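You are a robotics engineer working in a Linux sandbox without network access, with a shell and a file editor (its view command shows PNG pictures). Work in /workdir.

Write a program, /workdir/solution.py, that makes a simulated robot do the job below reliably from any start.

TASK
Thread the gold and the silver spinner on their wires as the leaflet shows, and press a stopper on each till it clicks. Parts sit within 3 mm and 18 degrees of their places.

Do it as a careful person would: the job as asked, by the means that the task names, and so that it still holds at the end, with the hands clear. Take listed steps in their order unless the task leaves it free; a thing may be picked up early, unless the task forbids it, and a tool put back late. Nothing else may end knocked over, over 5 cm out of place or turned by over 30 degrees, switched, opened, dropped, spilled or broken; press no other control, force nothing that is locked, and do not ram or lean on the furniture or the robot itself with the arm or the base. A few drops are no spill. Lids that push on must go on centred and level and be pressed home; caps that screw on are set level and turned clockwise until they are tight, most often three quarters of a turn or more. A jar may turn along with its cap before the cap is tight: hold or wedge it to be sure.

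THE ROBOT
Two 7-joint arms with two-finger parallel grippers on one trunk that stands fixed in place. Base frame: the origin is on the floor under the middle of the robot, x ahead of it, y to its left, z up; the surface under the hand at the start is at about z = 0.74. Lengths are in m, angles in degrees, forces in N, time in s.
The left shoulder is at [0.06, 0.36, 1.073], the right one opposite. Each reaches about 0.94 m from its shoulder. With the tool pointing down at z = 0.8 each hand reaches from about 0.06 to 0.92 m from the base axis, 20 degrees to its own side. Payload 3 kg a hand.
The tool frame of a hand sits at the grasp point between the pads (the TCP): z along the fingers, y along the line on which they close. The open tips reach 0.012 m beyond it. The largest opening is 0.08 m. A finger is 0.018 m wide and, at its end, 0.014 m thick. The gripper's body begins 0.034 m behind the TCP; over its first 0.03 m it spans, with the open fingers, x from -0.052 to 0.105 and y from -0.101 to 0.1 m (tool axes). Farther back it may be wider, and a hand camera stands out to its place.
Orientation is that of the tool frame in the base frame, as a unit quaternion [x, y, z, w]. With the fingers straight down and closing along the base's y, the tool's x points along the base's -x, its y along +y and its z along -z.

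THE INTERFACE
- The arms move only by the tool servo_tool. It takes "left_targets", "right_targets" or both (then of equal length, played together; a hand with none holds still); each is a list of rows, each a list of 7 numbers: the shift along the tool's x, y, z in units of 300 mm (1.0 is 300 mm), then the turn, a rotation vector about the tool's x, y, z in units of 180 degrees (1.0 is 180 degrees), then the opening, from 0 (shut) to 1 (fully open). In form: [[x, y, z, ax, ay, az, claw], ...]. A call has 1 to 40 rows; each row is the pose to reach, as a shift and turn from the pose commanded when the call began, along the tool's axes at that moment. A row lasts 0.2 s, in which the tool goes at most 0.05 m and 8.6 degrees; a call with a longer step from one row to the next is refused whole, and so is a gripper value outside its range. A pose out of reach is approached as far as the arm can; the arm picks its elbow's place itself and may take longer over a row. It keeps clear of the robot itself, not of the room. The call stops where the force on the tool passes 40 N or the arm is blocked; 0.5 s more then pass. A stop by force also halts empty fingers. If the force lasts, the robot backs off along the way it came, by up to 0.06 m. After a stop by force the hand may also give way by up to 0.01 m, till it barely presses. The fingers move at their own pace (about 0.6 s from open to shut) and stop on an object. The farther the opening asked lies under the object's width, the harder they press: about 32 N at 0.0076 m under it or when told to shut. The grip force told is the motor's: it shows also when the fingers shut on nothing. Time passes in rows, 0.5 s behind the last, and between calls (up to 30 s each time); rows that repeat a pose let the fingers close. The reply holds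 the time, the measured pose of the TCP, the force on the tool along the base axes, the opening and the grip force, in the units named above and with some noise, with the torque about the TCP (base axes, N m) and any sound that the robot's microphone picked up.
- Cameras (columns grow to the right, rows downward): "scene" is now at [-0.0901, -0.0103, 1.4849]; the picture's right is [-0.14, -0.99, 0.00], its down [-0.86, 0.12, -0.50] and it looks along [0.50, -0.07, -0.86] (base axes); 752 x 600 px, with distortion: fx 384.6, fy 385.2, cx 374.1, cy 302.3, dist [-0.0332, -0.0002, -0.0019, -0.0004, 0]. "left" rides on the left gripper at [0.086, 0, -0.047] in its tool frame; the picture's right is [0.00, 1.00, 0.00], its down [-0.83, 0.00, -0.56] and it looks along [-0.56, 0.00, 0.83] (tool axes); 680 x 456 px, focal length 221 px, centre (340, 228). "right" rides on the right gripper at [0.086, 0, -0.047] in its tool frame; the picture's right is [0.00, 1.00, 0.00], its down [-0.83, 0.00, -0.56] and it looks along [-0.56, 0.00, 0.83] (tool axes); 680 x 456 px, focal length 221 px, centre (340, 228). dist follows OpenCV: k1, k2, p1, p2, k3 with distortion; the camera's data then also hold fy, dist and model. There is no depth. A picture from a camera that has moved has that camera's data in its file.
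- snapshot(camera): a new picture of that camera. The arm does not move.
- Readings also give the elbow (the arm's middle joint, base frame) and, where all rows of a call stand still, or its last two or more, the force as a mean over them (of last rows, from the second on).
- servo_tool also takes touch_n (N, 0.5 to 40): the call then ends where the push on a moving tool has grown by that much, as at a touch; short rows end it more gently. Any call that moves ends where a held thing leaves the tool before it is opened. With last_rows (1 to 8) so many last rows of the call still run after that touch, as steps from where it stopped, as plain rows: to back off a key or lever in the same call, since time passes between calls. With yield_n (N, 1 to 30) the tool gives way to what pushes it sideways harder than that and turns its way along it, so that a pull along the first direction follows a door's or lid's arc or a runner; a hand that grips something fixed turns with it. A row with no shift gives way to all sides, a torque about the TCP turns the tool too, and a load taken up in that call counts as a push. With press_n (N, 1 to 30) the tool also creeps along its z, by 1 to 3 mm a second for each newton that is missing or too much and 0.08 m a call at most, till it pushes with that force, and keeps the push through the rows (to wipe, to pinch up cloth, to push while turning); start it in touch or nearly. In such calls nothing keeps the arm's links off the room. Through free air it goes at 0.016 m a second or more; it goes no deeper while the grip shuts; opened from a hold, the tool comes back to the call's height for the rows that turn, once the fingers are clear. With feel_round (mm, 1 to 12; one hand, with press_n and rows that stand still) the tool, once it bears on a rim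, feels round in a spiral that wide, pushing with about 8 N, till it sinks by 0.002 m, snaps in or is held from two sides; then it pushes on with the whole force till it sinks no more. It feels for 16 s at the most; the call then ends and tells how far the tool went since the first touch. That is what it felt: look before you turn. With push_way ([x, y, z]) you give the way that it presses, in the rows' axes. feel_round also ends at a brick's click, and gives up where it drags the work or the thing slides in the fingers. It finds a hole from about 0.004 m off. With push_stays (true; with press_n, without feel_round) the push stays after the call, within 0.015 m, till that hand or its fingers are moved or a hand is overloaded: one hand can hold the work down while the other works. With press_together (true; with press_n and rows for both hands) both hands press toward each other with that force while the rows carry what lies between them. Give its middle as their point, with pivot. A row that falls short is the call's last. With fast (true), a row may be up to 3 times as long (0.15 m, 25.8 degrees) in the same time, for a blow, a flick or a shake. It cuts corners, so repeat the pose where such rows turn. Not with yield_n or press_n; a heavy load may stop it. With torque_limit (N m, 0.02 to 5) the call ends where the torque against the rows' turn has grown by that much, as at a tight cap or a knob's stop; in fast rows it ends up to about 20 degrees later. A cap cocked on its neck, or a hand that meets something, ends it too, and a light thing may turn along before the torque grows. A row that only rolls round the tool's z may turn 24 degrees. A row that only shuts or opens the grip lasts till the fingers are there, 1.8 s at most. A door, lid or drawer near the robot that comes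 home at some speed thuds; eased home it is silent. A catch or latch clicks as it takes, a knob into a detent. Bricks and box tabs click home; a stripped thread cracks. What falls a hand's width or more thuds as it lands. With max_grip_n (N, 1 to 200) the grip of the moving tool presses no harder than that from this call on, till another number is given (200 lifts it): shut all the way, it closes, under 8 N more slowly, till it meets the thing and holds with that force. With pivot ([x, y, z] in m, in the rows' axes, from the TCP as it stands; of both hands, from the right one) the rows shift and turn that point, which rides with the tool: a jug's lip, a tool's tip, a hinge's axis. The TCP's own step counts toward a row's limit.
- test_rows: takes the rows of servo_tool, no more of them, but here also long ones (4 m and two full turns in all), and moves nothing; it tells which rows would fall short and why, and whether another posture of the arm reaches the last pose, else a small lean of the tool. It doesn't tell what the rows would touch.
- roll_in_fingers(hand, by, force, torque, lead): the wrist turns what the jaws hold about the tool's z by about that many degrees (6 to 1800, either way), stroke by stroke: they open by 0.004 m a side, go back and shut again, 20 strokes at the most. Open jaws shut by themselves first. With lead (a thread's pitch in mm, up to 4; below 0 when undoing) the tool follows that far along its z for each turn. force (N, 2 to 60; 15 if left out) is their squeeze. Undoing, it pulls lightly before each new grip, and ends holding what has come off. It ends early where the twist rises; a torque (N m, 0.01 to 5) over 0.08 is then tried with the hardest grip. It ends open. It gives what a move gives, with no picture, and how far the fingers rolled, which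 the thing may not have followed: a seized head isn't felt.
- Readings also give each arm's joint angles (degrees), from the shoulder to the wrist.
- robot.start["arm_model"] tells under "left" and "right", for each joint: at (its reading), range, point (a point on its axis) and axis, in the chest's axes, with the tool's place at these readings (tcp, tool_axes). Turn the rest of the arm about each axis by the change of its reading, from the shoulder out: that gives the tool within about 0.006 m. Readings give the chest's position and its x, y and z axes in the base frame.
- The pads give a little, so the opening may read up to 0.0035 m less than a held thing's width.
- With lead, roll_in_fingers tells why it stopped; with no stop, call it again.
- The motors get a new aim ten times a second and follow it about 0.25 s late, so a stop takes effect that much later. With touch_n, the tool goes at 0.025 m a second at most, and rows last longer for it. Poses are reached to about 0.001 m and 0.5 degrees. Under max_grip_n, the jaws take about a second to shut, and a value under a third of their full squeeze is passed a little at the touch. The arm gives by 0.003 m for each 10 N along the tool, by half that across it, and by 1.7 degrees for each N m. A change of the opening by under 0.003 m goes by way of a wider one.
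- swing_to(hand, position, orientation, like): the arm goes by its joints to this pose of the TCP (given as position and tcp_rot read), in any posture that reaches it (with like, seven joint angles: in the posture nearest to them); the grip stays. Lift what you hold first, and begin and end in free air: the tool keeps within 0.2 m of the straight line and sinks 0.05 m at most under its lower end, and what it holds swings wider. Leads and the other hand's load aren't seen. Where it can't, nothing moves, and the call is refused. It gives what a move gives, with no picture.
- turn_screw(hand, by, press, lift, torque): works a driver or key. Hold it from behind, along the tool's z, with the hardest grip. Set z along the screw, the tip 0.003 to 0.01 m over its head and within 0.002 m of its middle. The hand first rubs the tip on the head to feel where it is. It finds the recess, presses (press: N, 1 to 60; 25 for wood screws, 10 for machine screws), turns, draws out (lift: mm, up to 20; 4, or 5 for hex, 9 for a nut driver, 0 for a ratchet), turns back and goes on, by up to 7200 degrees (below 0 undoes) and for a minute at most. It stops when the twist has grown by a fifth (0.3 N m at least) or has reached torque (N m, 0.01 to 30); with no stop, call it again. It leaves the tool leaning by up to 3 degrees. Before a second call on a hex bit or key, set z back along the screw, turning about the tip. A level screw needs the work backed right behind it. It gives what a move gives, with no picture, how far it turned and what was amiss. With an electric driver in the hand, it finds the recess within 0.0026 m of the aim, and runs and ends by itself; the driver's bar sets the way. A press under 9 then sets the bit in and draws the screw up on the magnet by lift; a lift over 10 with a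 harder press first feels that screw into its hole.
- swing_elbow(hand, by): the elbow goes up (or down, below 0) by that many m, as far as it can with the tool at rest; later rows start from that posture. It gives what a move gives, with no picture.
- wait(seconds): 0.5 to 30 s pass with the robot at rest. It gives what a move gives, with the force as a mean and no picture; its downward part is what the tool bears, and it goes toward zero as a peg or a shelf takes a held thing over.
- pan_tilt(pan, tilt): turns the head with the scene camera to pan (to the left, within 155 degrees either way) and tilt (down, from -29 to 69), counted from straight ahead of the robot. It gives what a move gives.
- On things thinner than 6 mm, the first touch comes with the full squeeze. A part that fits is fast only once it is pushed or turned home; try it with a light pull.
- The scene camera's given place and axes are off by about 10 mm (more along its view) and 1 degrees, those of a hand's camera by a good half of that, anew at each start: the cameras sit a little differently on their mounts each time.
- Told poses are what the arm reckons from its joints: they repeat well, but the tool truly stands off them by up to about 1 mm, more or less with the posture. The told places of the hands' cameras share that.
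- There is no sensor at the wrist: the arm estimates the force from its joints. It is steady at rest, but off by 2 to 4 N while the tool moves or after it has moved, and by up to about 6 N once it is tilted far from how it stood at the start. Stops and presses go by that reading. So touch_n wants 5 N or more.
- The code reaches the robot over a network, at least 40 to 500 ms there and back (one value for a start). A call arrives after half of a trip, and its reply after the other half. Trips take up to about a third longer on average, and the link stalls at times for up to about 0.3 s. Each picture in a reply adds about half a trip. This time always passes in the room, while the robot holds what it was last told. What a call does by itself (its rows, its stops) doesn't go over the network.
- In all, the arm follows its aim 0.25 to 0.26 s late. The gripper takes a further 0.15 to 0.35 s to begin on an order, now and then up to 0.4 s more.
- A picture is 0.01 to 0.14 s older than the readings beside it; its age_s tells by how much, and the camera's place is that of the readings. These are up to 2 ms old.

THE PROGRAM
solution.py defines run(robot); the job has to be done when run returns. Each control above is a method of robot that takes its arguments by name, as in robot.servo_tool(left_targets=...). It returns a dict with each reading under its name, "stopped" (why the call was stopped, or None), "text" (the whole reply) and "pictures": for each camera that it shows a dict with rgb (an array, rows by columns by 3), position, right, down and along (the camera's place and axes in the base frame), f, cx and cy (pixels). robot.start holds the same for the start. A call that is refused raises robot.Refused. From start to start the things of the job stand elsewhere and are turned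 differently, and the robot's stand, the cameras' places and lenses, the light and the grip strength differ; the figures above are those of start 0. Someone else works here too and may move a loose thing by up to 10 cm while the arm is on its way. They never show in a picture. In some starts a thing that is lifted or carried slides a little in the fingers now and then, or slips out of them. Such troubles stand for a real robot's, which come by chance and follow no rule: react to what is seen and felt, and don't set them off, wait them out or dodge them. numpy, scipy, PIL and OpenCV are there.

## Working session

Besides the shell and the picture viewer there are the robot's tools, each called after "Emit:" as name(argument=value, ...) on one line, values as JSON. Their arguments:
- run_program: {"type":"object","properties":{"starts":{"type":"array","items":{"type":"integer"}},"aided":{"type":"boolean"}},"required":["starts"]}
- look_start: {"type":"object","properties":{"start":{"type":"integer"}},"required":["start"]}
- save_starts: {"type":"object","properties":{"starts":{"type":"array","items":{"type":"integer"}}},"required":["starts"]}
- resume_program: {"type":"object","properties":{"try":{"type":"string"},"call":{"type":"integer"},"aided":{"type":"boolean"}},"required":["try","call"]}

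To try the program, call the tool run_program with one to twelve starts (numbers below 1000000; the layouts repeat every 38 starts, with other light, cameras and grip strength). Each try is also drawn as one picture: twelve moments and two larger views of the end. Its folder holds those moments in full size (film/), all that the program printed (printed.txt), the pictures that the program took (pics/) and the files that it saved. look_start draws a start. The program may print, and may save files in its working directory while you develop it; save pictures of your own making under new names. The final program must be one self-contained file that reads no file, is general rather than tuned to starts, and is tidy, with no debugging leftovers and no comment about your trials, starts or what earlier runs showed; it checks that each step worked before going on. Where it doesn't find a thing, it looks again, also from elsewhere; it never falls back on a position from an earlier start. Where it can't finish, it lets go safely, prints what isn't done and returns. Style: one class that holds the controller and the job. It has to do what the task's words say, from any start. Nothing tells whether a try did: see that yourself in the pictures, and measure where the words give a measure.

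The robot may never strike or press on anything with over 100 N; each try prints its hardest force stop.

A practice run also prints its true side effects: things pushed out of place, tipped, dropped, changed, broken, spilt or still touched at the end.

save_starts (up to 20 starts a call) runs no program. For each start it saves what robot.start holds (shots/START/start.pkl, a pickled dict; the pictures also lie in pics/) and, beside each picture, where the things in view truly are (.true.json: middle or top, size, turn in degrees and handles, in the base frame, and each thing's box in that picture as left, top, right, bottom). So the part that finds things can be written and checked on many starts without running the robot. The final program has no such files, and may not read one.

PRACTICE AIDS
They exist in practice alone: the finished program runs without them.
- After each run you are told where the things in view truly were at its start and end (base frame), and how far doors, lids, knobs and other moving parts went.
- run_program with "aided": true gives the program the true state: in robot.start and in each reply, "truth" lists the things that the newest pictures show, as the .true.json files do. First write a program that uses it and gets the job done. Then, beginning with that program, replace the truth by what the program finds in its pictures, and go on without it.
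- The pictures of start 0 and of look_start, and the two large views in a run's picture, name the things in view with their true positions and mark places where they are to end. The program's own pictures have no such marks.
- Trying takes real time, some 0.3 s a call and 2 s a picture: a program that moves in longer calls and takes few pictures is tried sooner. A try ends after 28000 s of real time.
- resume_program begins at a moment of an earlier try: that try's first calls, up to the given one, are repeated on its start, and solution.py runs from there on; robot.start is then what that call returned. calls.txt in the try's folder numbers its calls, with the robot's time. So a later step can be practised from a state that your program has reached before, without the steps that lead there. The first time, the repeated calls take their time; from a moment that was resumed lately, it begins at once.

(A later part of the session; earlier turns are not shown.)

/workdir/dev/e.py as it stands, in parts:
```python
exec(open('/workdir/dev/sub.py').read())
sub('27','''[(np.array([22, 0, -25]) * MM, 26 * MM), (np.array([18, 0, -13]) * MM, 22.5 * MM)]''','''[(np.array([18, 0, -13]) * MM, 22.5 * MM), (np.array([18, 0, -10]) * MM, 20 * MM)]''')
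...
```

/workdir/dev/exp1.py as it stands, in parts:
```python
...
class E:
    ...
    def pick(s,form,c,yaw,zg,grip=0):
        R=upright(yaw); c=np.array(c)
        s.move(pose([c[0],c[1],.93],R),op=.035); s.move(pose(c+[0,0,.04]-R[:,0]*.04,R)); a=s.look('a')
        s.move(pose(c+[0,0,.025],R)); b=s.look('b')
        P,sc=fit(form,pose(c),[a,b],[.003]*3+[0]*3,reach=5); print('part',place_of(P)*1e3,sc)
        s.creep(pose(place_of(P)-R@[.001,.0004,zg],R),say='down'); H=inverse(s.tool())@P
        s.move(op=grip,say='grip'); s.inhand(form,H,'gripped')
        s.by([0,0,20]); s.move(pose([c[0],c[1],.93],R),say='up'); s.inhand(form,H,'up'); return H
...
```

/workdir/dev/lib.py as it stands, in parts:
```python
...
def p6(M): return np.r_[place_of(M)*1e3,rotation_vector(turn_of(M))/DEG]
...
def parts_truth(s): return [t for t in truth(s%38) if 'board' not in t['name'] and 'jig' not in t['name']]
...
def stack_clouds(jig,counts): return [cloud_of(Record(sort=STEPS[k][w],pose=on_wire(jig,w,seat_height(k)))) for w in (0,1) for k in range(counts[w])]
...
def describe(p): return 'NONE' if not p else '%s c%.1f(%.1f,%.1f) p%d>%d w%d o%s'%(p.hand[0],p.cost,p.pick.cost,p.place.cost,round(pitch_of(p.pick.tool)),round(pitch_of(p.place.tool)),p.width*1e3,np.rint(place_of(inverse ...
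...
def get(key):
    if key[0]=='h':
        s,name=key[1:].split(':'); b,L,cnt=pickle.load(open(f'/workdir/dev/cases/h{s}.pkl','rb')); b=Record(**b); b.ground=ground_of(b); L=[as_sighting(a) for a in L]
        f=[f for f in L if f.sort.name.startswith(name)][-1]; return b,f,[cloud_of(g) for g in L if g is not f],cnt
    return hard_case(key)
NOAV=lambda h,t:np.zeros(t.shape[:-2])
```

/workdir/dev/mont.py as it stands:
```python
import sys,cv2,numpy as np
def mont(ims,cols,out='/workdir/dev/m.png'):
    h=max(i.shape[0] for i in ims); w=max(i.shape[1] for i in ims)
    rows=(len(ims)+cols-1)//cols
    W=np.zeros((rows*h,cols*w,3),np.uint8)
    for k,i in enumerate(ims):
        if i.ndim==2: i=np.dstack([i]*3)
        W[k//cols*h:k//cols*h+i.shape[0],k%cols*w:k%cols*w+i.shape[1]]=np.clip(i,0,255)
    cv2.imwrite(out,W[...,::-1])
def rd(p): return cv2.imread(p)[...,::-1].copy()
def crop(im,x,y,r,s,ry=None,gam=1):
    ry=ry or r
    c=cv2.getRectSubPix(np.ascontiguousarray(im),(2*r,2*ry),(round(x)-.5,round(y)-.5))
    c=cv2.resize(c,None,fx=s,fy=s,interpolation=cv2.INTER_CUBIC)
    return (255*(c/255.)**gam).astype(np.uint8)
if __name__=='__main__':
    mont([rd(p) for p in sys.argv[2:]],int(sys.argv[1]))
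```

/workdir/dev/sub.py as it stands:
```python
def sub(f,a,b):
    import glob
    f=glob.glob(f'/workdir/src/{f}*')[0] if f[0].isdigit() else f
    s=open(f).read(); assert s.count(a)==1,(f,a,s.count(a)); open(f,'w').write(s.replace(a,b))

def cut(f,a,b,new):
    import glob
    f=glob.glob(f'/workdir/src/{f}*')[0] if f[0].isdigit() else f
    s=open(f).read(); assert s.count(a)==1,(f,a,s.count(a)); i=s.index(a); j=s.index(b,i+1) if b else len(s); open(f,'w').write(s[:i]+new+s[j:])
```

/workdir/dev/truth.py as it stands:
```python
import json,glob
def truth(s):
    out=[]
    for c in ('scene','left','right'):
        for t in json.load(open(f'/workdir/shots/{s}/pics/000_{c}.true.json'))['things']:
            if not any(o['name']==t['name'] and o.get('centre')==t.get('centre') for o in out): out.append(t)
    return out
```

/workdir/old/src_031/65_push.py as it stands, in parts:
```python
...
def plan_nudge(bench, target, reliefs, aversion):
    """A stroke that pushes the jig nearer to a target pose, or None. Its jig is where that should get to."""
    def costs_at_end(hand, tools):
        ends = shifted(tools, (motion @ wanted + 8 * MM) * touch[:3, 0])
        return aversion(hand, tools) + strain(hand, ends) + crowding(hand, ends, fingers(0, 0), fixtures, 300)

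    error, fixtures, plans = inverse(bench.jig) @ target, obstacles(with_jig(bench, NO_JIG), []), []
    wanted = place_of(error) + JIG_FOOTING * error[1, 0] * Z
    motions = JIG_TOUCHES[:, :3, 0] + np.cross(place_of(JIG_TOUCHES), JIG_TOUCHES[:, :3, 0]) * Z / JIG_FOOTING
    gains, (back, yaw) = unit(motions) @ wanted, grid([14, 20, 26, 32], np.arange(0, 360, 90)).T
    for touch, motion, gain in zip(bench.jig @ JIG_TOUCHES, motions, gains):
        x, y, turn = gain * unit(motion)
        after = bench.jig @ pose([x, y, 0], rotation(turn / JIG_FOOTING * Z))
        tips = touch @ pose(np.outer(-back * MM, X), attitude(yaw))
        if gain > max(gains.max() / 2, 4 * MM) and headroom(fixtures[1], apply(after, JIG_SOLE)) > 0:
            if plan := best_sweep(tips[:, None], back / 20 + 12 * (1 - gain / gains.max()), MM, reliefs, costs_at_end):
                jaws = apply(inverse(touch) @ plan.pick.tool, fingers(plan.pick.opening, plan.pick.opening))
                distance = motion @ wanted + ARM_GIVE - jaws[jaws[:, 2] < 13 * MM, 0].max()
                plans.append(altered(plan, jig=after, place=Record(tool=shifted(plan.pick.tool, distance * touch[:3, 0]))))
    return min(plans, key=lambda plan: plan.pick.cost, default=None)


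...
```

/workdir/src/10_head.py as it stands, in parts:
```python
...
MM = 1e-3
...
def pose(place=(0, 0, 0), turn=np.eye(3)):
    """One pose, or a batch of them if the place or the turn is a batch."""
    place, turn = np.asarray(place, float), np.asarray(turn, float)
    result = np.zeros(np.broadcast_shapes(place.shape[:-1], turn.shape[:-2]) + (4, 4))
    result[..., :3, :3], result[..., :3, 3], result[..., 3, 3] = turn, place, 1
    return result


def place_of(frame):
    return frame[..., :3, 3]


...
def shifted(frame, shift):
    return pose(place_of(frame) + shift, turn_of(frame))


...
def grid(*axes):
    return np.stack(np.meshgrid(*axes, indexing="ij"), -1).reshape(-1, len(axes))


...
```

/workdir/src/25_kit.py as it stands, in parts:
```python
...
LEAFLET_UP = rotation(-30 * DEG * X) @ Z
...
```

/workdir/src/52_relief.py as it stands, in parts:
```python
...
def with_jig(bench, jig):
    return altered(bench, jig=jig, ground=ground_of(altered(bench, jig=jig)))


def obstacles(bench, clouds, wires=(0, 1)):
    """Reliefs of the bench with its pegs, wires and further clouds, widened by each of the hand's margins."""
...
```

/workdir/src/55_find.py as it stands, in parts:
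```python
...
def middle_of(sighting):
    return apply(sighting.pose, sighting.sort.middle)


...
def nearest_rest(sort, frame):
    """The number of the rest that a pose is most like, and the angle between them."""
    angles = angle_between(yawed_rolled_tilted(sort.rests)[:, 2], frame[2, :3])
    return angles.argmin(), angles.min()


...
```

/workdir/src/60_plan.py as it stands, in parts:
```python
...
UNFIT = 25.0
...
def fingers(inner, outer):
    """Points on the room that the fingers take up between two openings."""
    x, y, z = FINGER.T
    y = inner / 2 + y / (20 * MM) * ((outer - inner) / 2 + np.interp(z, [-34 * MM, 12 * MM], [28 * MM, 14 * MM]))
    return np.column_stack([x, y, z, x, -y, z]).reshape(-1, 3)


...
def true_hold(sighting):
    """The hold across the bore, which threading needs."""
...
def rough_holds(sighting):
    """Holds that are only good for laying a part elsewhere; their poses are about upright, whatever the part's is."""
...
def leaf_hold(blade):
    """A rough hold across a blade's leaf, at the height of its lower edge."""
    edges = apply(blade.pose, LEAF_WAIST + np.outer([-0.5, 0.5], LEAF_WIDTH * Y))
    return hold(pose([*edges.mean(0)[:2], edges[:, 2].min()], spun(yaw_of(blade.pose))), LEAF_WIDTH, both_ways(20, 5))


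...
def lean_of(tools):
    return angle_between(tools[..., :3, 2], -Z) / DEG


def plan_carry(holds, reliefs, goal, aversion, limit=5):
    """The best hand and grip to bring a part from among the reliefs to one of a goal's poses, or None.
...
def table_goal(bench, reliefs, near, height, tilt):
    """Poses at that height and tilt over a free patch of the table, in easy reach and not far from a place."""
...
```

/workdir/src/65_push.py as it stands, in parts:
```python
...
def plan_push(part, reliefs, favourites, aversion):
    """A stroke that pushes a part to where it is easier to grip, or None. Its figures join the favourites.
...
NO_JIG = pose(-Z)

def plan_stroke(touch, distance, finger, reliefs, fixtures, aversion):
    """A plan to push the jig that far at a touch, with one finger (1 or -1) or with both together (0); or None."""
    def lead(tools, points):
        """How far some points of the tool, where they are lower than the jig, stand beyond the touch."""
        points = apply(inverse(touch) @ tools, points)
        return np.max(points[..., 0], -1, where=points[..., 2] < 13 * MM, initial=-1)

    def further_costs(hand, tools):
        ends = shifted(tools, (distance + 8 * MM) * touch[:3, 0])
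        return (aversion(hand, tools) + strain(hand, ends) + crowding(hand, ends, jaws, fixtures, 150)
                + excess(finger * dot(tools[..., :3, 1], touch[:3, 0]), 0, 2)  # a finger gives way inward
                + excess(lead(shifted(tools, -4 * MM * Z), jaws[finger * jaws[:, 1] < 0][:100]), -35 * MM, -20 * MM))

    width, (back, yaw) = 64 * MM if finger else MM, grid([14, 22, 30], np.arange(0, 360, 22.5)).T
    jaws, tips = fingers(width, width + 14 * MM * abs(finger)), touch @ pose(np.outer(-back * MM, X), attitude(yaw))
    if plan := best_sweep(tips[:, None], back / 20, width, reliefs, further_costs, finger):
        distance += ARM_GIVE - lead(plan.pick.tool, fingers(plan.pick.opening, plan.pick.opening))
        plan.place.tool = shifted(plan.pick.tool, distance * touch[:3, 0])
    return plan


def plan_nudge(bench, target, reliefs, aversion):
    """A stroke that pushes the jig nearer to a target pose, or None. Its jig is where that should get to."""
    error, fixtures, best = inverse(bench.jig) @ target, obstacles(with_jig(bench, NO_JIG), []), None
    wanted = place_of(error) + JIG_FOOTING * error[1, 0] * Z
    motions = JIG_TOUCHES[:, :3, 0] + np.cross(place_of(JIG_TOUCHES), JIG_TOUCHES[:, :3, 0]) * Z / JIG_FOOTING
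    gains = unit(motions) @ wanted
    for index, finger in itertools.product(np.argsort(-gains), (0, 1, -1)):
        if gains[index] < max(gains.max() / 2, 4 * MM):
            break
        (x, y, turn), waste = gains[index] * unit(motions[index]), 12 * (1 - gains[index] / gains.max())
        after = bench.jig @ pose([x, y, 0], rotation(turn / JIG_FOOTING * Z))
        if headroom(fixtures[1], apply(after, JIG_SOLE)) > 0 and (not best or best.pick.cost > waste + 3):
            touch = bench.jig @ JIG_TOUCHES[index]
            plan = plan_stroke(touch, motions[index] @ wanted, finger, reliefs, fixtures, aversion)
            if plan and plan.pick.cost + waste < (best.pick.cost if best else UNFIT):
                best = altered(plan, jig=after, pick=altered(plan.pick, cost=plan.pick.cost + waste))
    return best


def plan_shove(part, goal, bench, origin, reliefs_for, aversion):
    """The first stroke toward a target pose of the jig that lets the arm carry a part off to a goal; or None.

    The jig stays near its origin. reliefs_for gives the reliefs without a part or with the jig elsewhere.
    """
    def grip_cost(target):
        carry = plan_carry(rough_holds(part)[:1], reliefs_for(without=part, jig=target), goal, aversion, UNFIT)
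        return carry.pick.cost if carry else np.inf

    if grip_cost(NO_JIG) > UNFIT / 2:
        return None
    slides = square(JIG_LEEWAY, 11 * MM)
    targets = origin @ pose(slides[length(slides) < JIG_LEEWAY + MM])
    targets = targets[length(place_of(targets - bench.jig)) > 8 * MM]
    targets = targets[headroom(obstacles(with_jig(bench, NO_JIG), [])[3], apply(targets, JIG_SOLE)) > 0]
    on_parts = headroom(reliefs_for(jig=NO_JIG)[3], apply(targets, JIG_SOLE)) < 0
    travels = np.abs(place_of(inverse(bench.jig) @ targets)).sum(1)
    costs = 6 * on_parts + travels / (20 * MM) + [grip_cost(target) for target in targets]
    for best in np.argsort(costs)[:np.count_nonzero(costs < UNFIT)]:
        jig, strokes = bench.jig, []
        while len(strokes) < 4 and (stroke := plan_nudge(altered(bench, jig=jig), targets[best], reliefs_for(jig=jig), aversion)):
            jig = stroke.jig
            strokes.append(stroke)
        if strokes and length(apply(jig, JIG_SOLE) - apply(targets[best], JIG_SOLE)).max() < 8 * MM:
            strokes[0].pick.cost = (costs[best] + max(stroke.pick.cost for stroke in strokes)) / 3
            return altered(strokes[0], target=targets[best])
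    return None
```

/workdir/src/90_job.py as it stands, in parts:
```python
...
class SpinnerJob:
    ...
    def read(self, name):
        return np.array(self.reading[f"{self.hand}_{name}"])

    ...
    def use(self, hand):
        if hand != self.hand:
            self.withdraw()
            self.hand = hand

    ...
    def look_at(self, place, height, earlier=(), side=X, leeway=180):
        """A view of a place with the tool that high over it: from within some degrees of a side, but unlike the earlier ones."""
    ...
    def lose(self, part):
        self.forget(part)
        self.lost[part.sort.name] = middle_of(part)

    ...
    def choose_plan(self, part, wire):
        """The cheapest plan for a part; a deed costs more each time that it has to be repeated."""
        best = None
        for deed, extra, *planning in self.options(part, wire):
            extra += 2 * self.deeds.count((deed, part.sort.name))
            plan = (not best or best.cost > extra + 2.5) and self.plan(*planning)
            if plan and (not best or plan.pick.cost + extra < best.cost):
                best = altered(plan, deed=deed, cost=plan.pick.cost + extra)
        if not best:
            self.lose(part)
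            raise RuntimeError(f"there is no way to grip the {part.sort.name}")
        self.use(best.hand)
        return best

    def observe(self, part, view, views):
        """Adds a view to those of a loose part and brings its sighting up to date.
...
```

View /workdir/dev/m.png

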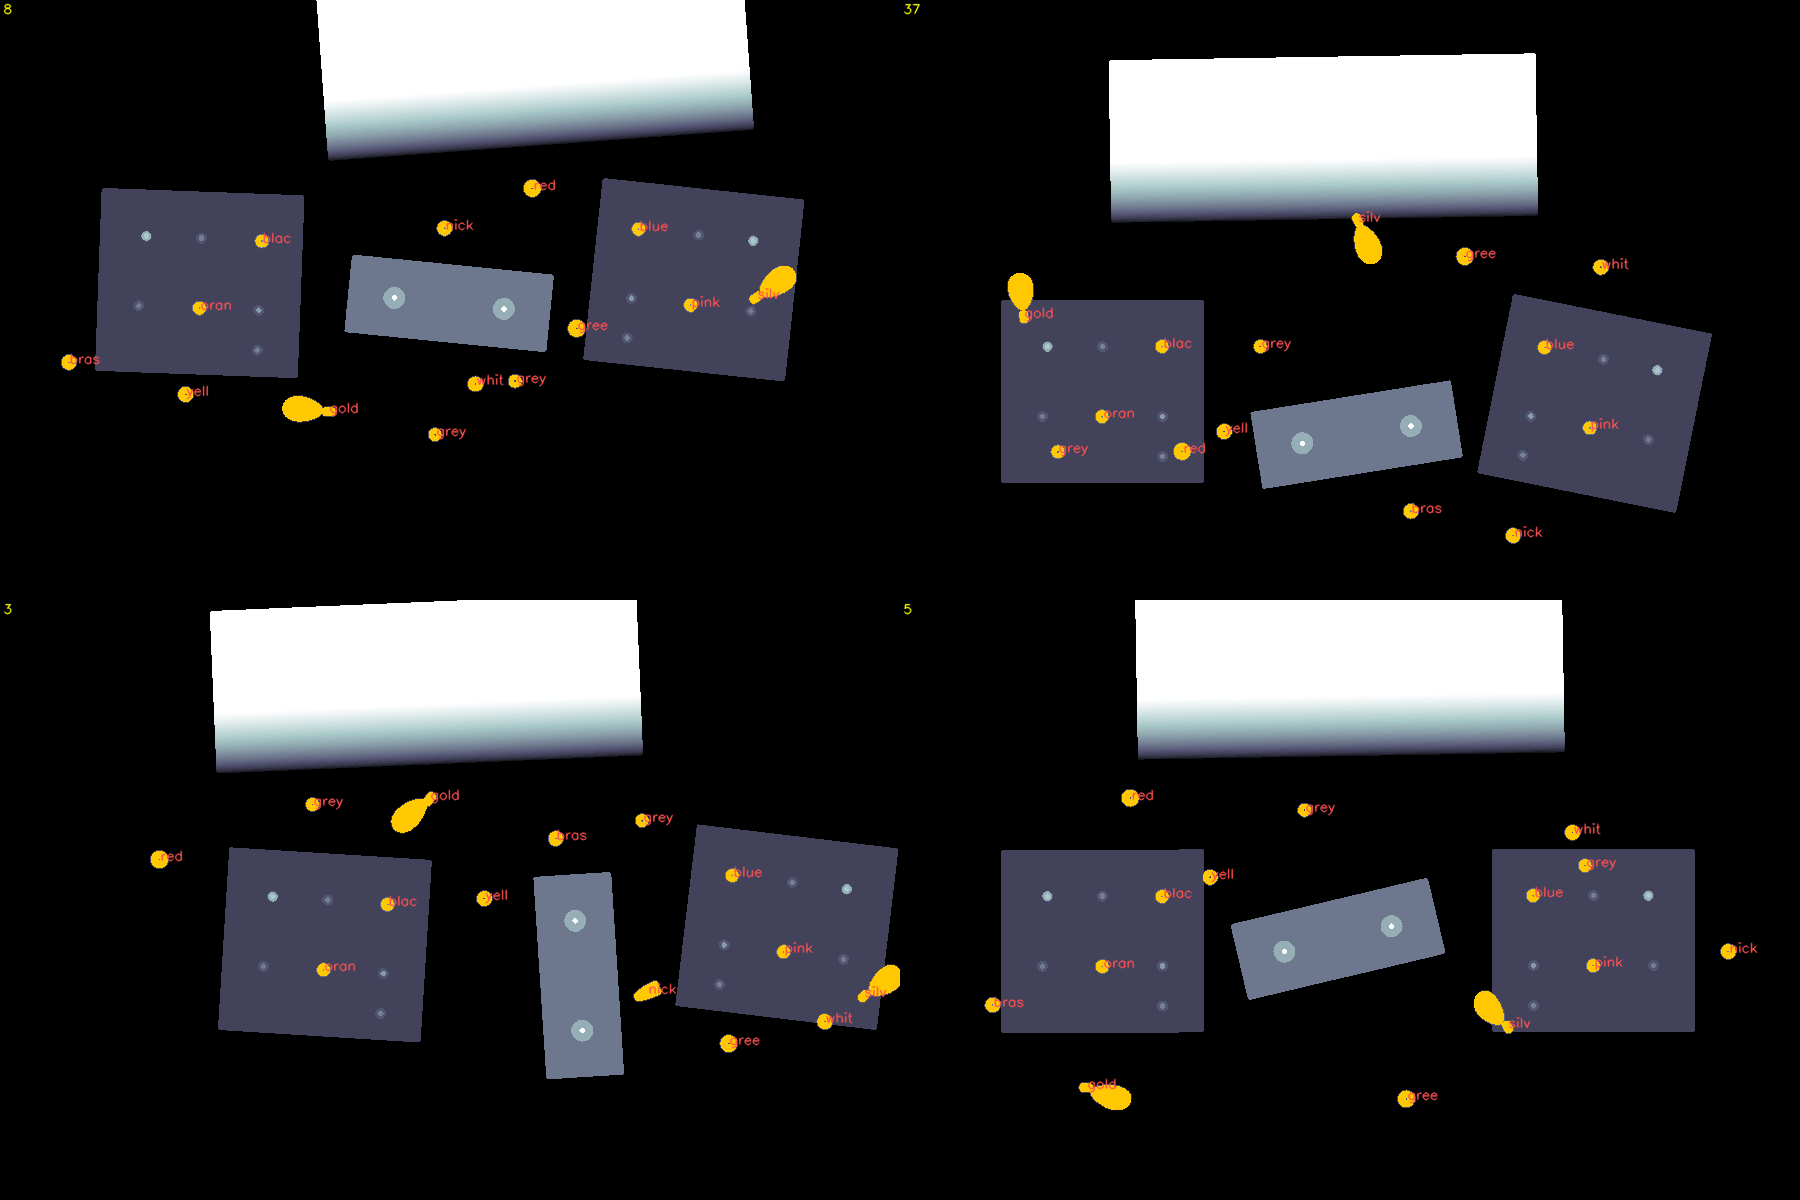

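```bash
cd /workdir; ls -d runs/*_start37 runs/*_start75 2>/dev/null; cat > dev/v42.py <<'EOF'
exec(open('/workdir/dev/lib.py').read())
b,f,C,cnt=get('37:silver'); R=obstacles(b,C+stack_clouds(b.jig,cnt)); print(p6(f.pose),nearest_rest(f.sort,f.pose),p6(b.leaflet),p6(b.table),LEAFLET_UP)
G=table_goal(b,R,place_of(f.pose),.02,0)
for H in ([true_hold(f)],rough_holds(f),[leaf_hold(f)]): print(describe(plan_carry(H,R,G,NOAV)))
p=plan_push(f,R,[],NOAV); print(p and (p.hand,p.pick.cost,p.pick.opening,lean_of(p.pick.tool)))
print([t for t in parts_truth(37) if 'silver' in t['name']])
EOF
OMP_NUM_THREADS=1 python dev/v42.py; for d in runs/*_start37; do echo $d; grep -A40 "===== silver" $d/out.txt | cut -c1-170 | head -50; done
```

```text
runs/018_start37
runs/025_start37
runs/026_start37
[ 859.38   -8.13  744.78  -55.21  -12.63 -150.16] (np.int64(0), np.float64(0.030595194947464873)) [861.26  24.87 740.     0.     0.   -89.08] [697.97   1.78 740.    -0.     0.     0.  ] [0.   0.5  0.87]
NONE
NONE
NONE
None
[{'name': 'silver spinner blade', 'centre': [0.84, -0.016, 0.744], 'size': [0.035, 0.024, 0.04], 'yaw': -162.0, 'tilt': 40, 'foot_top_z': [0.718, 0.771], 'box': [369, 259, 378, 272]}]
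runs/018_start37
runs/025_start37
 431   667 ===== silver blade
 431   667 plan_carry NONE 
 431   667 plan_carry NONE 
 431   667 plan_carry NONE 
 431   667 plan_carry NONE 
 431   667 plan_slide r c21.0 lean10 [825.4 -21.4 756.2] t170 y-165 by [-60.1  60.1   0. ] 
 434   676    right hand would fall short: row 6 (row 6: the arm is stretched; short by 0.037 m and 0.0 degrees; no clear posture reaches the last pose from here)
 434   676 can_reach NO 
 434   676 plan_slide r c22.5 lean10 [825.3 -20.9 756.2] t170 y180 by [-82.1  22.    0. ] 
 435   676    right hand would fall short: row 6 (row 6: the arm is stretched; short by 0.049 m and 0.0 degrees; no clear posture reaches the last pose from here)
 435   676 can_reach NO 
 435   676 plan_slide r c27.5 lean10 [825.4 -20.3 756.2] t170 y165 by [-68.1  34.3   0. ] 
 436   676    right hand would fall short: row 5, 6 (row 5: the arm is stretched; short by 0.008 m and 0.0 degrees; no clear posture reaches the last pose from here
 436   676 can_reach NO 
 436   676 plan_slide r c28.6 lean20 [823.8 -22.9 757.2] t160 y30 by [-60.  103.9   0. ] 
 438   676 choose_plan slide 15.5 (11s)
 442   694 sight 0.39/0.39 b0.20 [859.3  -9.9 746. ] t41 y-161 TRUE err [ 0.5  0.1 -0.4] t40 y-162 
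 445   698 sight 0.39/0.38 b0.74 [859.1  -9.6 746.9] t40 y-160 TRUE err [0.4 0.2 0.2] t40 y-162 
 448   702 sight 0.41/0.41 b0.92 [859.2  -9.7 746.3] t41 y-161 TRUE err [ 0.4  0.1 -0.1] t40 y-162 
 454   713 sight 0.41/0.40 b0.54 [859.3  -9.8 745.8] t41 y-162 TRUE err [ 0.5 -0.  -0.4] t40 y-162 
 454   713 plan_carry NONE 
 454   713 plan_carry NONE 
 454   713 plan_carry NONE 
 454   713 plan_carry NONE 
 454   713 plan_slide r c28.1 lean20 [822.9 -22.8 757.7] t160 y30 by [-60.7 115.2   0. ] 
 456   713 choose_plan slide 15.4 (4s)
 461   727 sight 0.40/0.34 b0.83 [859.2  -9.8 745.8] t41 y-162 TRUE err [ 0.4 -0.1 -0.5] t40 y-162 
 464   731 sight 0.41/0.39 b1.27 [859.2  -9.9 745.8] t41 y-161 TRUE err [ 0.4 -0.1 -0.5] t40 y-162 
 467   735 sight 0.42/0.41 b1.57 [859.2  -9.9 745.8] t41 y-162 TRUE err [ 0.4 -0.1 -0.4] t40 y-162 
 467   735 plan_carry NONE 
 467   735 plan_carry NONE 
 467   735 plan_carry NONE 
 467   735 plan_carry NONE 
 467   735 plan_slide r c27.9 lean20 [822.8 -22.8 757.7] t160 y30 by [-60.6 115.2   0. ] 
 469   735 choose_plan slide 15.3 (4s)
 483   759   ! row 3 (right hand): the arm was blocked (forearm on something ou None [828.8 -21.2 767.5] [0.4, 1.7, 0.6]
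 487   766 creep True 768.4:0/0 766.5:0/1 765.5:0/1 764.3:0/0 764.2:0/0 764.4:0/1 764.8:-0/1 765.4:-0/1 765.6:-0/1 766.5:-0/1 767.5:-1/1 767.8:-0/1 768.5:-0/1 769.0:-0/0 
Setback: the fingers didn't touch the silver blade.
 489   770 ===== silver blade
 500   785 find_parts 5 of 1 grey:0.34 silv:0.40 (4s)
 500   785 plan_carry NONE 
 500   785 plan_carry NONE 
 500   785 plan_carry r c19.2(16.0,0.6) p-15>-20 w9 o[3. 8.] (6s)
 500   785 plan_carry r c19.2(16.0,0.6) p-15>-20 w9 o[3. 8.] (6s)
 501   785    right hand would fall short: row 3 (row 3: the arm is stretched; short by 0.057 m and 0.0 degrees; no clear posture reaches the last pose from here)
 501   785 can_reach NO 
 501   785 plan_carry NONE (6s)
 501   785 plan_carry NONE (6s)
 501   785 plan_slide l c28.8 lean10 [824.2 -20.4 756.1] t170 y165 by [-69.2  35.3   0. ] (3s)
 504   811    left hand would fall short: row 5, 6 (row 5: the arm is stretched; short by 0.019 m and 0.0 degrees; no clear posture reaches the last pose from here)
runs/026_start37
  38    63 ===== silver blade
  38    63 plan_carry NONE 
  38    63 plan_carry NONE 
  38    63 plan_carry NONE 
  38    63 plan_carry NONE 
  38    63 plan_push NONE (27s)
  38    63 Setback there is no way to grip the silver blade
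  40   124 ===== silver blade
  52   146 find_parts 14 of 1 whit:0.39 nick:0.31 grey:0.34 silv:0.36 (22s)
  52   146 plan_carry NONE 
  52   146 plan_carry NONE 
  52   146 plan_carry NONE 
  52   146 plan_carry NONE 
  52   146 plan_push NONE (27s)
  52   146 Setback there is no way to grip the silver blade
  54   179 ===== silver blade
  65   200 find_parts 14 of 1 whit:0.39 nick:0.31 grey:0.34 silv:0.39 (19s)
  65   200 plan_carry NONE 
  65   200 plan_carry NONE 
  65   200 plan_carry NONE 
  65   200 plan_carry NONE 
  65   200 plan_push NONE (30s)
  65   200 Setback there is no way to grip the silver blade
  67   234 ===== silver blade
  78   255 find_parts 14 of 1 whit:0.39 nick:0.31 grey:0.34 silv:0.38 (20s)
  78   255 plan_carry NONE 
  78   255 plan_carry NONE 
  78   255 plan_carry NONE 
  78   255 plan_carry NONE 
  78   255 plan_push NONE (25s)
  78   255 Setback there is no way to grip the silver blade
  80   288 ===== silver blade
  91   309 find_parts 14 of 1 whit:0.39 nick:0.31 grey:0.34 silv:0.38 (21s)
  91   309 plan_carry NONE 
  91   309 plan_carry NONE 
  91   309 plan_carry NONE 
  91   309 plan_carry NONE 
  91   309 plan_push NONE (25s)
  91   309 Setback there is no way to grip the silver blade
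  93   342 ===== silver blade
 104   363 find_parts 14 of 1 whit:0.39 nick:0.31 grey:0.34 silv:0.38 (23s)
 104   363 plan_carry NONE 
 104   363 plan_carry NONE 
 104   363 plan_carry NONE 
 104   363 plan_carry NONE 
 104   363 plan_push l c16.6 o78 lean12 by [-37.9 -71.9] -> [801.3 -42.3 747.7] t39 y-21 (25s)
 106   363 choose_plan push 11.5 (27s)
 108   396 sight 0.35/0.35 b0.00 [858.9  -9.3 746.5] t42 y-156 TRUE err [0.1 0.5 0.3] t40 y-162 
 110   399 sight 0.39/0.39 b0.00 [859.1  -9.6 746.6] t42 y-159 TRUE err [0.2 0.3 0.5] t40 y-162 
 113   403 sight 0.38/0.34 b-0.01 [859.1  -9.8 746.7] t41 y-160 TRUE err [0.2 0.2 0.5] t40 y-162 
```

```bash
cd /workdir; cat > dev/v43.py <<'EOF'
exec(open('/workdir/dev/lib.py').read())
b,f,C,cnt=get('37:silver')
def RA(jig): return obstacles(with_jig(b,jig),C+stack_clouds(jig,cnt))
G=table_goal(b,RA(b.jig),place_of(f.pose),.02,0)
if sys.argv[1]=='a':
    for H in ([true_hold(f)],rough_holds(f),[leaf_hold(f)]): print('nojig',describe(plan_carry(H,RA(NO_JIG),G,NOAV)))
    for dx in (40,20,0,-20,-40):
        print(dx,[ (lambda p:'%5.1f'%p.pick.cost if p else '    -')(plan_carry([leaf_hold(f)],RA(shifted(b.jig,np.array([dx,dy,0])*MM)),G,NOAV,UNFIT)) for dy in (40,20,0,-20,-40)],flush=True)
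else:
    for d in (None,(-40,0),(-30,30),(0,40),(-30,-30),(0,-40),(40,0),(30,30)):
        p=plan_push(f,RA(NO_JIG if d is None else shifted(b.jig,np.array([*d,0])*MM)),[],NOAV); print(d,p and (p.hand,p.pick.cost,p.pick.opening,lean_of(p.pick.tool)),flush=True)
EOF
export OMP_NUM_THREADS=1; python dev/v43.py a > /tmp/a.txt & python dev/v43.py b; wait; cat /tmp/a.txt; grep -h "choose_plan lay by" runs/02[6-9]*/out.txt runs/03*/out.txt | wc -l; grep -l "choose_plan lay by" runs/02[5-9]*/out.txt runs/03*/out.txt
```

```text
None ('right', np.float64(13.747180442153336), 0.006, np.float64(34.518153624995705))
(-40, 0) ('left', np.float64(26.457727280205255), 0.078, np.float64(24.854801692474545))
(-30, 30) None
(0, 40) None
(-30, -30) ('left', np.float64(27.14920162136228), 0.078, np.float64(23.01572601096095))
(0, -40) None
(40, 0) None
(30, 30) None
nojig NONE
nojig NONE
nojig NONE
40 ['    -', '    -', '    -', '    -', '    -']
20 ['    -', '    -', '    -', '    -', '    -']
0 ['    -', '    -', '    -', '    -', '    -']
-20 ['    -', '    -', '    -', '    -', '    -']
-40 ['    -', '    -', '    -', '    -', '    -']
14
runs/028_start39/out.txt
runs/028_start62/out.txt
runs/028_start69/out.txt
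runs/030_start46/out.txt
runs/031_start80/out.txt
```

```bash
cd /workdir; cat > dev/e1.py <<'EOF'
exec(open('dev/sub.py').read())
import shutil
shutil.copy('old/src_031/60_plan.py','src/60_plan.py')
s=open('old/src_031/65_push.py').read()
cut('65','def plan_stroke(','def plan_shove(',s[s.index('def plan_nudge('):s.index('def plan_shove(')])
sub('65','grid([14, 20, 26, 32], np.arange(0, 360, 90))','grid([14, 20, 26, 32], np.arange(0, 360, 15))')
sub('65','fingers(0, 0), fixtures, 300)','fingers(0, 0), fixtures, 150)')
sub('90','''        if not best:
            self.lose(part)
''','''        if not best:
            self.use("left" if part.pose[1, 3] > 0 else "right")
            views = []
            for height in (0.1, 0.04):
                self.observe(part, self.look_at(middle_of(part), height, views), views)
            self.lose(part)
''')
EOF
python dev/e1.py; cat src/20_shapes.py src/25_kit.py src/27_parts.py src/30_vision.py
```

```text
# ---------------------------------------------------------------- shapes
# A shape is what a thing shows of itself as edges. Its makers take millimetres.
# A crease row: point, tangent, the normals of two faces, and the least cosine
# between one of these and the line of sight at which the crease is seen.
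# A flank row (the side of a turned part): centre, radius, normal (outward, up).

def line(start, end, count, face=Z, least=-1.0):
    start, end = np.array(start, float), np.array(end, float)
    return [[*(start + (end - start) * (k + 0.5) / count) * MM, *unit(end - start), *face, *-face, least]
            for k in range(count)]


def frame_lines(corners, step):
    return [row for a, b in zip(corners, np.roll(corners, -1, axis=0))
            for row in line(a, b, max(2, round(np.linalg.norm(b - a) / step)))]


def rectangle(x, y, z, half_x, half_y, step):
    return frame_lines([(x + i * half_x, y + j * half_y, z) for i, j in ((-1, -1), (1, -1), (1, 1), (-1, 1))], step)


def ring(radius, z, slopes, count, least=0.1):
    """A circle round the z axis; slopes are the elevations of its two faces' normals in degrees."""
    rows = []
    for angle in (np.arange(count) + 0.5) * 2 * np.pi / count:
        out = np.cos(angle) * X + np.sin(angle) * Y
        first, second = (np.cos(s * DEG) * out + np.sin(s * DEG) * Z for s in slopes)
        rows.append([*(radius * out + z * Z) * MM, *np.cross(Z, out), *first, *second, least])
    return rows


def flank(profile, step, x=0.0):
    """The side of a turned part from its profile of (radius, z) pairs, bottom first."""
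    rows = []
    for low, high in itertools.pairwise(np.array(profile, float)):
        count = max(1, round(np.linalg.norm(high - low) / step))
        widening, rise = unit(high - low)
        for radius, z in low + np.outer((np.arange(count) + 0.5) / count, high - low):
            rows.append([x * MM, 0, z * MM, radius * MM, rise, -widening])
    return rows


def shape(creases=(), flanks=(), ball=0.0, stripes=()):
    """Stripes are crease rows that show as thin dark lines."""
    return Record(creases=np.reshape([*stripes, *creases], (-1, 13)), stripes=len(stripes),
                  flanks=np.reshape(flanks, (-1, 6)), ball=ball * MM)


def outline(form, poses, eye):
    """For a batch of poses: edge points, the normals of their planes of sight, and which are seen."""
    eye = np.einsum("bji,bj->bi", turn_of(poses), eye - place_of(poses))[:, None]
    rows = form.creases
    sight = unit(eye - rows[:, :3])
    points = [np.broadcast_to(rows[:, :3], sight.shape)]
    normals = [np.cross(rows[:, 3:6], sight)]
    seen = [np.maximum(dot(sight, rows[:, 6:9]), dot(sight, rows[:, 9:12])) > rows[:, 12]]
    if len(form.flanks):
        centre, (radius, outward, upward) = form.flanks[:, :3], form.flanks[:, 3:].T
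        reach = eye - centre
        toward = unit(reach * [1, 1, 0])
        cosine = (radius - upward * reach[..., 2] / outward) / np.hypot(reach[..., 0], reach[..., 1])
        sine = np.sqrt(np.clip(1 - cosine ** 2, 0, 1))
        for side in (-1, 1):
            out = np.clip(cosine, -1, 1)[..., None] * toward + sine[..., None] * (toward @ spun(side * 90))
            points.append(centre + radius[:, None] * out)
            normals.append(outward[:, None] * out + upward[:, None] * Z)
            seen.append(sine > 0.3)
    if form.ball:
        toward = unit(eye)
        first = unit(np.cross(toward, Z + 1e-3 * X))
        angles = np.arange(28)[:, None] * 2 * np.pi / 28
        sine = form.ball / np.linalg.norm(eye, axis=-1, keepdims=True)
        out = sine * toward + np.sqrt(np.abs(1 - sine ** 2)) * (np.cos(angles) * first
                                                               + np.sin(angles) * np.cross(toward, first))
        points.append(form.ball * out)
        normals.append(out)
        seen.append(np.abs(out[..., 2]) < 0.92)
    return (apply(poses, np.concatenate(points, 1)),
            np.concatenate(normals, 1) @ transposed(turn_of(poses)), np.concatenate(seen, 1))


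def turned(profile):
    """Points that cover a turned solid densely, from its profile of (radius, z) pairs."""
    radius, z = np.vstack([spaced(low, high, 0.7) for low, high in itertools.pairwise(profile)]).T
    turns = rotation(np.outer(spaced(0, 2 * np.pi, 0.7 / radius.max()), Z))
    return apply(pose(turn=turns), np.outer(radius, X) + np.outer(z, Z)).reshape(-1, 3) * MM


def block(low, high, step):
    """Points that cover the faces of a box."""
    points = grid(*(spaced(a, b, step) for a, b in zip(low, high)))
    return points[np.any((points == low) | (points == high), axis=1)] * MM


def circle(radius, count):
    return radius * spun(np.arange(count) * 360 / count) @ X


def drum(radius, low, high, step):
    """Points that cover the side of a cylinder round the z axis."""
    return np.vstack([circle(radius, 24) + z * Z for z in spaced(low, high, step)]) * MM


def sparse(points, count=None):
    """So many of the points, or all, in such an order that the first ones are spread as widely as can be."""
    chosen, distance = [], np.full(len(points), np.inf)
    for _ in range(count or len(points)):
        chosen.append(points[distance.argmax()])
        distance = np.minimum(distance, np.linalg.norm(points - chosen[-1], axis=1))
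    return np.array(chosen)


# ---------------------------------------------------------------- the bench

def pads_shape(opening):
    edges = np.array([[(9.5, 2, 9.1), (9.5, 7, 9.1)], [(9.5, 9.08, 7), (9.5, 9.08, -4.5)],
                      [(7.5, 8.15, -5.9), (-6.5, 8.15, -5.9)], [(-8.1, 2, -5.9), (-8.1, 7, -5.9)]])
    return shape([row for side in (-1, 1) for start, end in (edges + Y * opening / 2 / MM) * [1, side, 1]
                  for row in line(start, end, 6)])


def leaflet_panel(left, right, bottom, top, step):
    return frame_lines([u * X + v * LEAFLET_UP for u, v in ((left, bottom), (right, bottom), (right, top), (left, top))],
                       step)


WIRE_X, WIRE_TIP, CHUCK_TOP = 55 * MM, 143 * MM, 47 * MM
LEAFLET_UP = rotation(-30 * DEG * X) @ Z
# The pegs of the right board in millimetres (x, y, top); the left board mirrors them.
PEGS = np.array([(-60, 45, 28), (0, -25, 28), (0, 45, 28), (55, 45, 60), (-60, -25, 38), (60, -25, 27), (-60, -65, 29)])

TABLE_SHAPE = shape(line((-400, -590, 0), (-400, 440, 0), 30) + line((-240, 600, 0), (380, 600, 0), 20)
                    + line((-390, -600, 0), (380, -600, 0), 20))
LEAFLET_SHAPE = shape(leaflet_panel(-210.5, 210.5, 5.5, 320, 30) + leaflet_panel(9.3, 192.4, 16, 84.8, 15))
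BOARD_SHAPE = shape(rectangle(0, 0, 7, 99.8, 89.6, 12) + rectangle(0, -79.2, 7.6, 42.7, 7.2, 12))


# ---------------------------------------------------------------- the kit
# A part's frame has its origin in the middle of the bore, and z up along the bore as it sits on the wire.

def family(name, profile, form, mouths, rests, leaf=np.empty((0, 3)), waist=0.0):
    """What parts of one form share. Mouths are the open ends (1 is the top), rests the rolls and tilts in degrees
    at which such a part lies, the likeliest first, and the waist is the height at which it is gripped."""
    core, half = turned([(1.5, profile[0][1]), *profile, (1.5, profile[-1][1])]), profile[-1][1]
    outside = sparse(np.vstack([core, leaf]), 80)
    middle = (outside.min(0) + outside.max(0)) / 2 * bool(len(leaf))
    inside, extent = sparse(leaf if len(leaf) else core, 40), length(outside - middle).max()
    bores = [row for end in mouths for row in ring(1.6, end * (half - 0.9), (end * 90,) * 2, 10, least=0.6)]
    return Record(family=name, profile=profile, shape=form, core=core, leaf=leaf, mouths=mouths, waist=waist * MM,
                  rests=np.insert(rests, 0, 0, axis=1), detail=altered(form, creases=np.vstack([form.creases, bores])),
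                  half=half * MM, radius=max(profile)[0] * MM, outside=outside, middle=middle,
                  inside=0.6 * inside + 0.4 * inside.mean(0), extent=extent, footing=0.85 * extent)


def bead(radius, half):
    profile = [(np.sqrt(radius ** 2 - z ** 2), z) for z in np.linspace(-half, half, 9)]
    return family("bead", profile, shape(ball=radius - 0.2), [1, -1], [(0, 0)])


def body():
    profile = [(5.3, -13), (6.7, -11), (6.8, -8), (6.75, -4), (6.45, 0), (5.85, 4), (4.95, 8), (2.9, 13)]
    form = shape(ring(2.9, 13, (25, 90), 12) + ring(5.3, -13, (-20, -90), 14), flank(profile, 1.5),
                 stripes=ring(6.7, -8, (0, 0), 28, least=0.15) + ring(6.7, -4, (0, 0), 28, least=0.15))
    return family("body", profile, form, [1, -1], [(0, 0), (0, -90)], waist=-5)


def stopper():
    form = shape(ring(4.1, 6.5, (45, 90), 14) + ring(5.9, 4.4, (0, 45), 18) + ring(5.9, -6.0, (0, -90), 18),
                 flank([(5.9, -5), (5.9, 4)], 1.5))
    return family("stopper", [(6, -6.5), (6, 4.4), (4.1, 6.5)], form, [-1], [(0, 0), (0, -90), (0, 180)])


def leaf_points(angles, share=1.0):
    """Points round a blade's leaf in millimetres, at a share of its width."""
    return ([8.6, 0, 0.65] + np.outer(1 - np.cos(angles), [11.1, 0, -17.75])
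            + np.outer(share * 11.93 * np.sin(angles) * (1 - 0.23 * np.cos(angles)), Y))


def blade():
    sleeve = [(3.9, -5.4), (3.9, 5.4)]
    corners = leaf_points(np.linspace(0.25, 2 * np.pi - 0.25, 49))
    face = unit(np.cross(corners[24] - corners[0], Y))
    rim = [row for start, end in itertools.pairwise(corners) for row in line(start, end, 1, face, least=0.15)]
    form = shape(rim + ring(3.9, 5.4, (0, 90), 12) + ring(3.9, -5.4, (0, -90), 12), flank(sleeve, 2))
    leaf = [leaf_points(np.linspace(0, np.pi, 90), share) * MM for share in np.linspace(-1, 1, 35)]
    return family("blade", sleeve, form, [1, -1], [(0, -40), (0, 120), (-67, -80), (67, -80)],
                  np.vstack([*leaf, block((4, -1, 0), (9, 1, 2), 0.7)]))


def kind(name, its_family, colour):
    """A kind of part; its colour is its usual tint against the table, which varies more if it gleams."""
    return Record(name=f"{name} {its_family.family}", colour=np.array(colour), gleam=its_family.family == "blade",
                  **vars(its_family))


LARGE, MIDDLE, SMALL, BODY, BLADE = bead(8, 7.4), bead(7, 6.4), bead(6, 5.3), body(), blade()
LEAF_WAIST, LEAF_WIDTH = np.array([22, 0, -20.7]) * MM, 24.5 * MM
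# How a resting blade may lean, by itself or on a board's edge: yaw, roll and tilt in degrees.
BLADE_LEANS = np.array([(0, 0, 0), (0, -14, 0), (0, 14, 0), (0, 0, -11), (0, 0, 11)])
WIRES = ("gold", "silver")
# The leaflet's steps: what goes on the gold wire and what on the silver one.
STEPS = [
    (kind("red", LARGE, (-0.8, 1.3, 0.9)), kind("green", LARGE, (-0.6, -0.8, 0.35))),
    (kind("brass", BODY, (-0.75, 0.3, 1.25)), kind("nickel", BODY, (-0.25, 0.05, 0.15))),
    (kind("yellow", MIDDLE, (-0.1, 0.2, 1.6)), kind("white", MIDDLE, (0.3, 0.0, 0.0))),
    (kind("black", SMALL, (-1.3, 0.15, 0.2)), kind("blue", SMALL, (-0.75, -0.3, -0.8))),
    (kind("gold", BLADE, (-0.45, 0.3, 1.35)), kind("silver", BLADE, (-0.1, 0.05, 0.1))),
    (kind("orange", SMALL, (-0.5, 0.8, 1.15)), kind("pink", SMALL, (-0.2, 0.7, 0.0))),
    (kind("grey", stopper(), (-0.3, 0.0, -0.1)),) * 2,
]
BLADE_STEP, DROOP = 4, 9 * DEG
# Where, from a blade's hub, the fingertips can straddle its leaf, and how far apart they are then.
FORKS = [(np.array([18, 0, -13]) * MM, 22.5 * MM), (np.array([18, 0, -10]) * MM, 20 * MM)]
FORK_LAG = 5  # the degrees by which the leaf trails the fingers that swing it


def on_wire(jig, wire, height, spin=0.0):
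    """The pose of a part on a wire; at spin 0 (degrees) its x points outward, as a blade's has to."""
    return jig @ pose(turn=rotation(np.pi * (1 - wire) * Z)) @ pose(WIRE_X * X + np.multiply.outer(height, Z), spun(spin))


def seat_height(step):
    """How high over the table the middle of a step's part ends."""
    if STEPS[step][0].family == "stopper":
        return WIRE_TIP - 2.5 * MM
    return CHUCK_TOP + sum(2 * sort.half for sort, _ in STEPS[:step]) + STEPS[step][0].half


def jig_shape(counts=(0, 0), topmost=0):
    """The jig's labels and, with so many parts on each wire, its bare end and so many of the topmost parts."""
    labels, flanks = [], []
    for x, count in zip((-55, 55), counts):
        labels += rectangle(x, -25.4, 25.2, 32.25, 9.72, 5)
        if count < len(STEPS):
            flanks += flank([(1, seat_height(count - 1) / MM + 8 if count else 55), (1, 141)], 3, x)
        for step in range(max(count - topmost, 0), count):
            flanks += flank(np.add(STEPS[step][0].profile, [-0.1, seat_height(step) / MM]), 2, x)
    return shape(labels, flanks)


# ---------------------------------------------------------------- fitting shapes to pictures
# A view: rgb, camera (pose; x right, y down, z along), f, centre, hidden (a mask), and the marks found in it.

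DIRECTIONS = 12


def project(view, points):
    """Pixels and depths of points."""
    local = np.tensordot(turn_of(view.camera), points - place_of(view.camera), (0, -1))
    depth = np.maximum(local[2], 1e-3)
    return np.stack([view.centre[k] + view.f * local[k] / depth for k in (0, 1)], -1), depth


def pixel_index(view, pixels):
    """Row and column of pixels, and whether they show the scene."""
    rows, columns = view.hidden.shape
    row = np.clip(np.rint(pixels[..., 1]), 0, rows - 1).astype(int)
    column = np.clip(np.rint(pixels[..., 0]), 0, columns - 1).astype(int)
    return row, column, ~view.hidden[row, column]


def in_picture(view, points):
    return pixel_index(view, project(view, points)[0])[2]


def pictured(form, frame, view):
    """As much of a shape as a view has in its picture."""
    creases, flanks = (rows[in_picture(view, apply(frame, rows[:, :3]))] for rows in (form.creases, form.flanks))
    return altered(form, creases=creases, flanks=flanks)


def grain_of(response):
    size = np.linalg.norm(np.atleast_3d(response)[::2, ::2], axis=-1)
    return max(np.sqrt(np.mean(size[size <= np.percentile(size, 70)] ** 2)), 2.0)


def edge_field(smooth):
    """The strength and direction of steps in brightness and colour."""
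    slopes = [cv2.Sobel(smooth, -1, *order) for order in ((1, 0), (0, 1))]
    opponents = np.float32([[0.58, 0.58, 0.58], [1.3, 0, -1.3], [0.75, -1.5, 0.75]]) / grain_of(slopes[0])
    across, down = (cv2.transform(slope, opponents) for slope in slopes)
    a, b = (across ** 2 - down ** 2).sum(2), 2 * (across * down).sum(2)
    return np.sqrt(np.hypot(a, b)), np.arctan2(b, a) / 2


def stripe_field(smooth):
    """The strength and direction of thin dark lines."""
    xx, xy, yy = (cv2.Sobel(smooth.sum(2), -1, *order) for order in ((2, 0), (1, 1), (0, 2)))
    return np.minimum(xx + yy, np.hypot(xx - yy, 2 * xy)).clip(0) / grain_of(xx), np.arctan2(2 * xy, xx - yy) / 2


def find_marks(rgb, field):
    """The crests of a field as rows of (column, row, weight) and, for each direction, a map of the nearest one."""
    strength, angle = field(cv2.GaussianBlur(rgb.astype(np.float32), (0, 0), 0.8))
    row, column = np.indices(strength.shape, dtype=np.float32)
    cosine, sine = np.cos(angle), np.sin(angle)
    ahead, behind, far_ahead, far_behind = (
        cv2.remap(strength, column + step * cosine, row + step * sine, cv2.INTER_LINEAR) for step in (1, -1, 3, -3))
    crisp = strength - 1.3 * np.minimum(far_ahead, far_behind)
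    peak = (strength > ahead) & (strength >= behind) & (crisp > 2.2)
    offset = 0.5 * (ahead - behind)[peak] / (2 * strength - ahead - behind)[peak]
    rows = np.stack([column[peak] + offset * cosine[peak], row[peak] + offset * sine[peak],
                     crisp[peak] / (crisp[peak] + 3)], 1)
    number = np.cumsum(peak).reshape(peak.shape)
    nearest = np.zeros((DIRECTIONS, *peak.shape), np.min_scalar_type(len(rows)))
    for k in range(DIRECTIONS):
        alike = peak & (np.abs(np.cos(angle - k * np.pi / DIRECTIONS)) > np.cos(21 * DEG))
        closest = ndimage.distance_transform_edt(~alike, return_distances=False, return_indices=True)
        nearest[k] = (number * alike)[tuple(closest)]
    return np.vstack([np.zeros(3), rows]), nearest


def nearest_marks(view, field, index):
    if field not in view.marks:
        view.marks[field] = find_marks(view.rgb, field)
    rows, nearest = view.marks[field]
    return rows.take(nearest[tuple(index)], axis=0)


def match(form, poses, view, width):
    """Pairs a shape's outline with a view's marks; width is the reach of a pairing in pixels."""
    points, normals, seen = outline(form, poses, place_of(view.camera))
    pixels, depth = project(view, points)
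    row, column, shown = pixel_index(view, pixels)
    flat = normals @ view.camera[:3, :2]
    scale = length(flat) + 1e-12
    direction = np.rint(np.arctan2(flat[..., 1], flat[..., 0]) * DIRECTIONS / np.pi).astype(int) % DIRECTIONS
    index = np.array([direction, row, column])
    marks = nearest_marks(view, edge_field, index)
    if form.stripes:
        marks[:, :form.stripes] = nearest_marks(view, stripe_field, index[..., :form.stripes])
    gap = marks[..., :2] - pixels
    miss = dot(gap, flat) / scale
    aside = np.maximum(dot(gap, gap) - miss ** 2 - 0.5, 0)
    support = (seen & shown) * marks[..., 2] * np.exp(-(miss ** 2 + 0.5 * aside) / (2 * width ** 2))
    return Record(points=points, pull=normals * (view.f / (depth * scale))[..., None], miss=miss,
                  support=support, seen=seen, shown=seen & shown)


def score(form, poses, views, width=0.8):
    """The share of a shape's outline that the views bear out, for a batch of poses."""
    support, count = np.zeros(len(poses)), np.zeros(len(poses))
    for view in views:
        for start in range(0, len(poses), 500):
            batch = slice(start, start + 500)
            pairs = match(form, poses[batch], view, width)
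            support[batch] += pairs.support.sum(1)
            count[batch] += pairs.shown.sum(1) + 0.1 * pairs.seen.sum(1) / len(views)
    return support / np.maximum(count, 1)


def refine(form, poses, views, slack, widths, anchors=None):
    """Draws a batch of poses onto the edges.

    slack holds the standard deviations of a pose about its anchor: three shifts and three turns.
    """
    anchors = poses if anchors is None else anchors
    stiffness = 1 / np.maximum(slack, 1e-6) ** 2
    for width in widths:
        drift = np.hstack([place_of(poses) - place_of(anchors),
                           rotation_vector(turn_of(poses) @ np.swapaxes(turn_of(anchors), -1, -2))])
        system, force = np.diag(stiffness) + np.zeros((len(poses), 6, 6)), -stiffness * drift
        for view in views:
            pairs = match(form, poses, view, width)
            slope = np.concatenate([pairs.pull, np.cross(pairs.points - place_of(poses)[:, None], pairs.pull)], -1)
            weighted = np.swapaxes(slope * (pairs.support / width ** 2)[..., None], 1, 2)
            system = system + weighted @ slope
            force = force + (weighted @ pairs.miss[..., None])[..., 0]
        step = np.linalg.solve(system, force[..., None])[..., 0]
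        poses = pose(place_of(poses) + step[:, :3], rotation(step[:, 3:]) @ turn_of(poses))
    return poses


def fit(form, guesses, views, slack, reach=3.0, keep=60):
    """The pose that explains the edges best, and its score; reach is how many pixels a guess may be off."""
    guesses = anchors = np.reshape(guesses, (-1, 4, 4))
    for width in np.geomspace(reach, 0.8, 4):
        if len(guesses) > keep:
            best = np.argsort(-score(form, guesses, views, width))[:keep]
            guesses, anchors = guesses[best], anchors[best]
        guesses = refine(form, guesses, views, slack, [width] * 3, anchors)
        keep = max(keep // 2, 4)
    scores = score(form, guesses, views)
    return guesses[scores.argmax()], scores.max()
```

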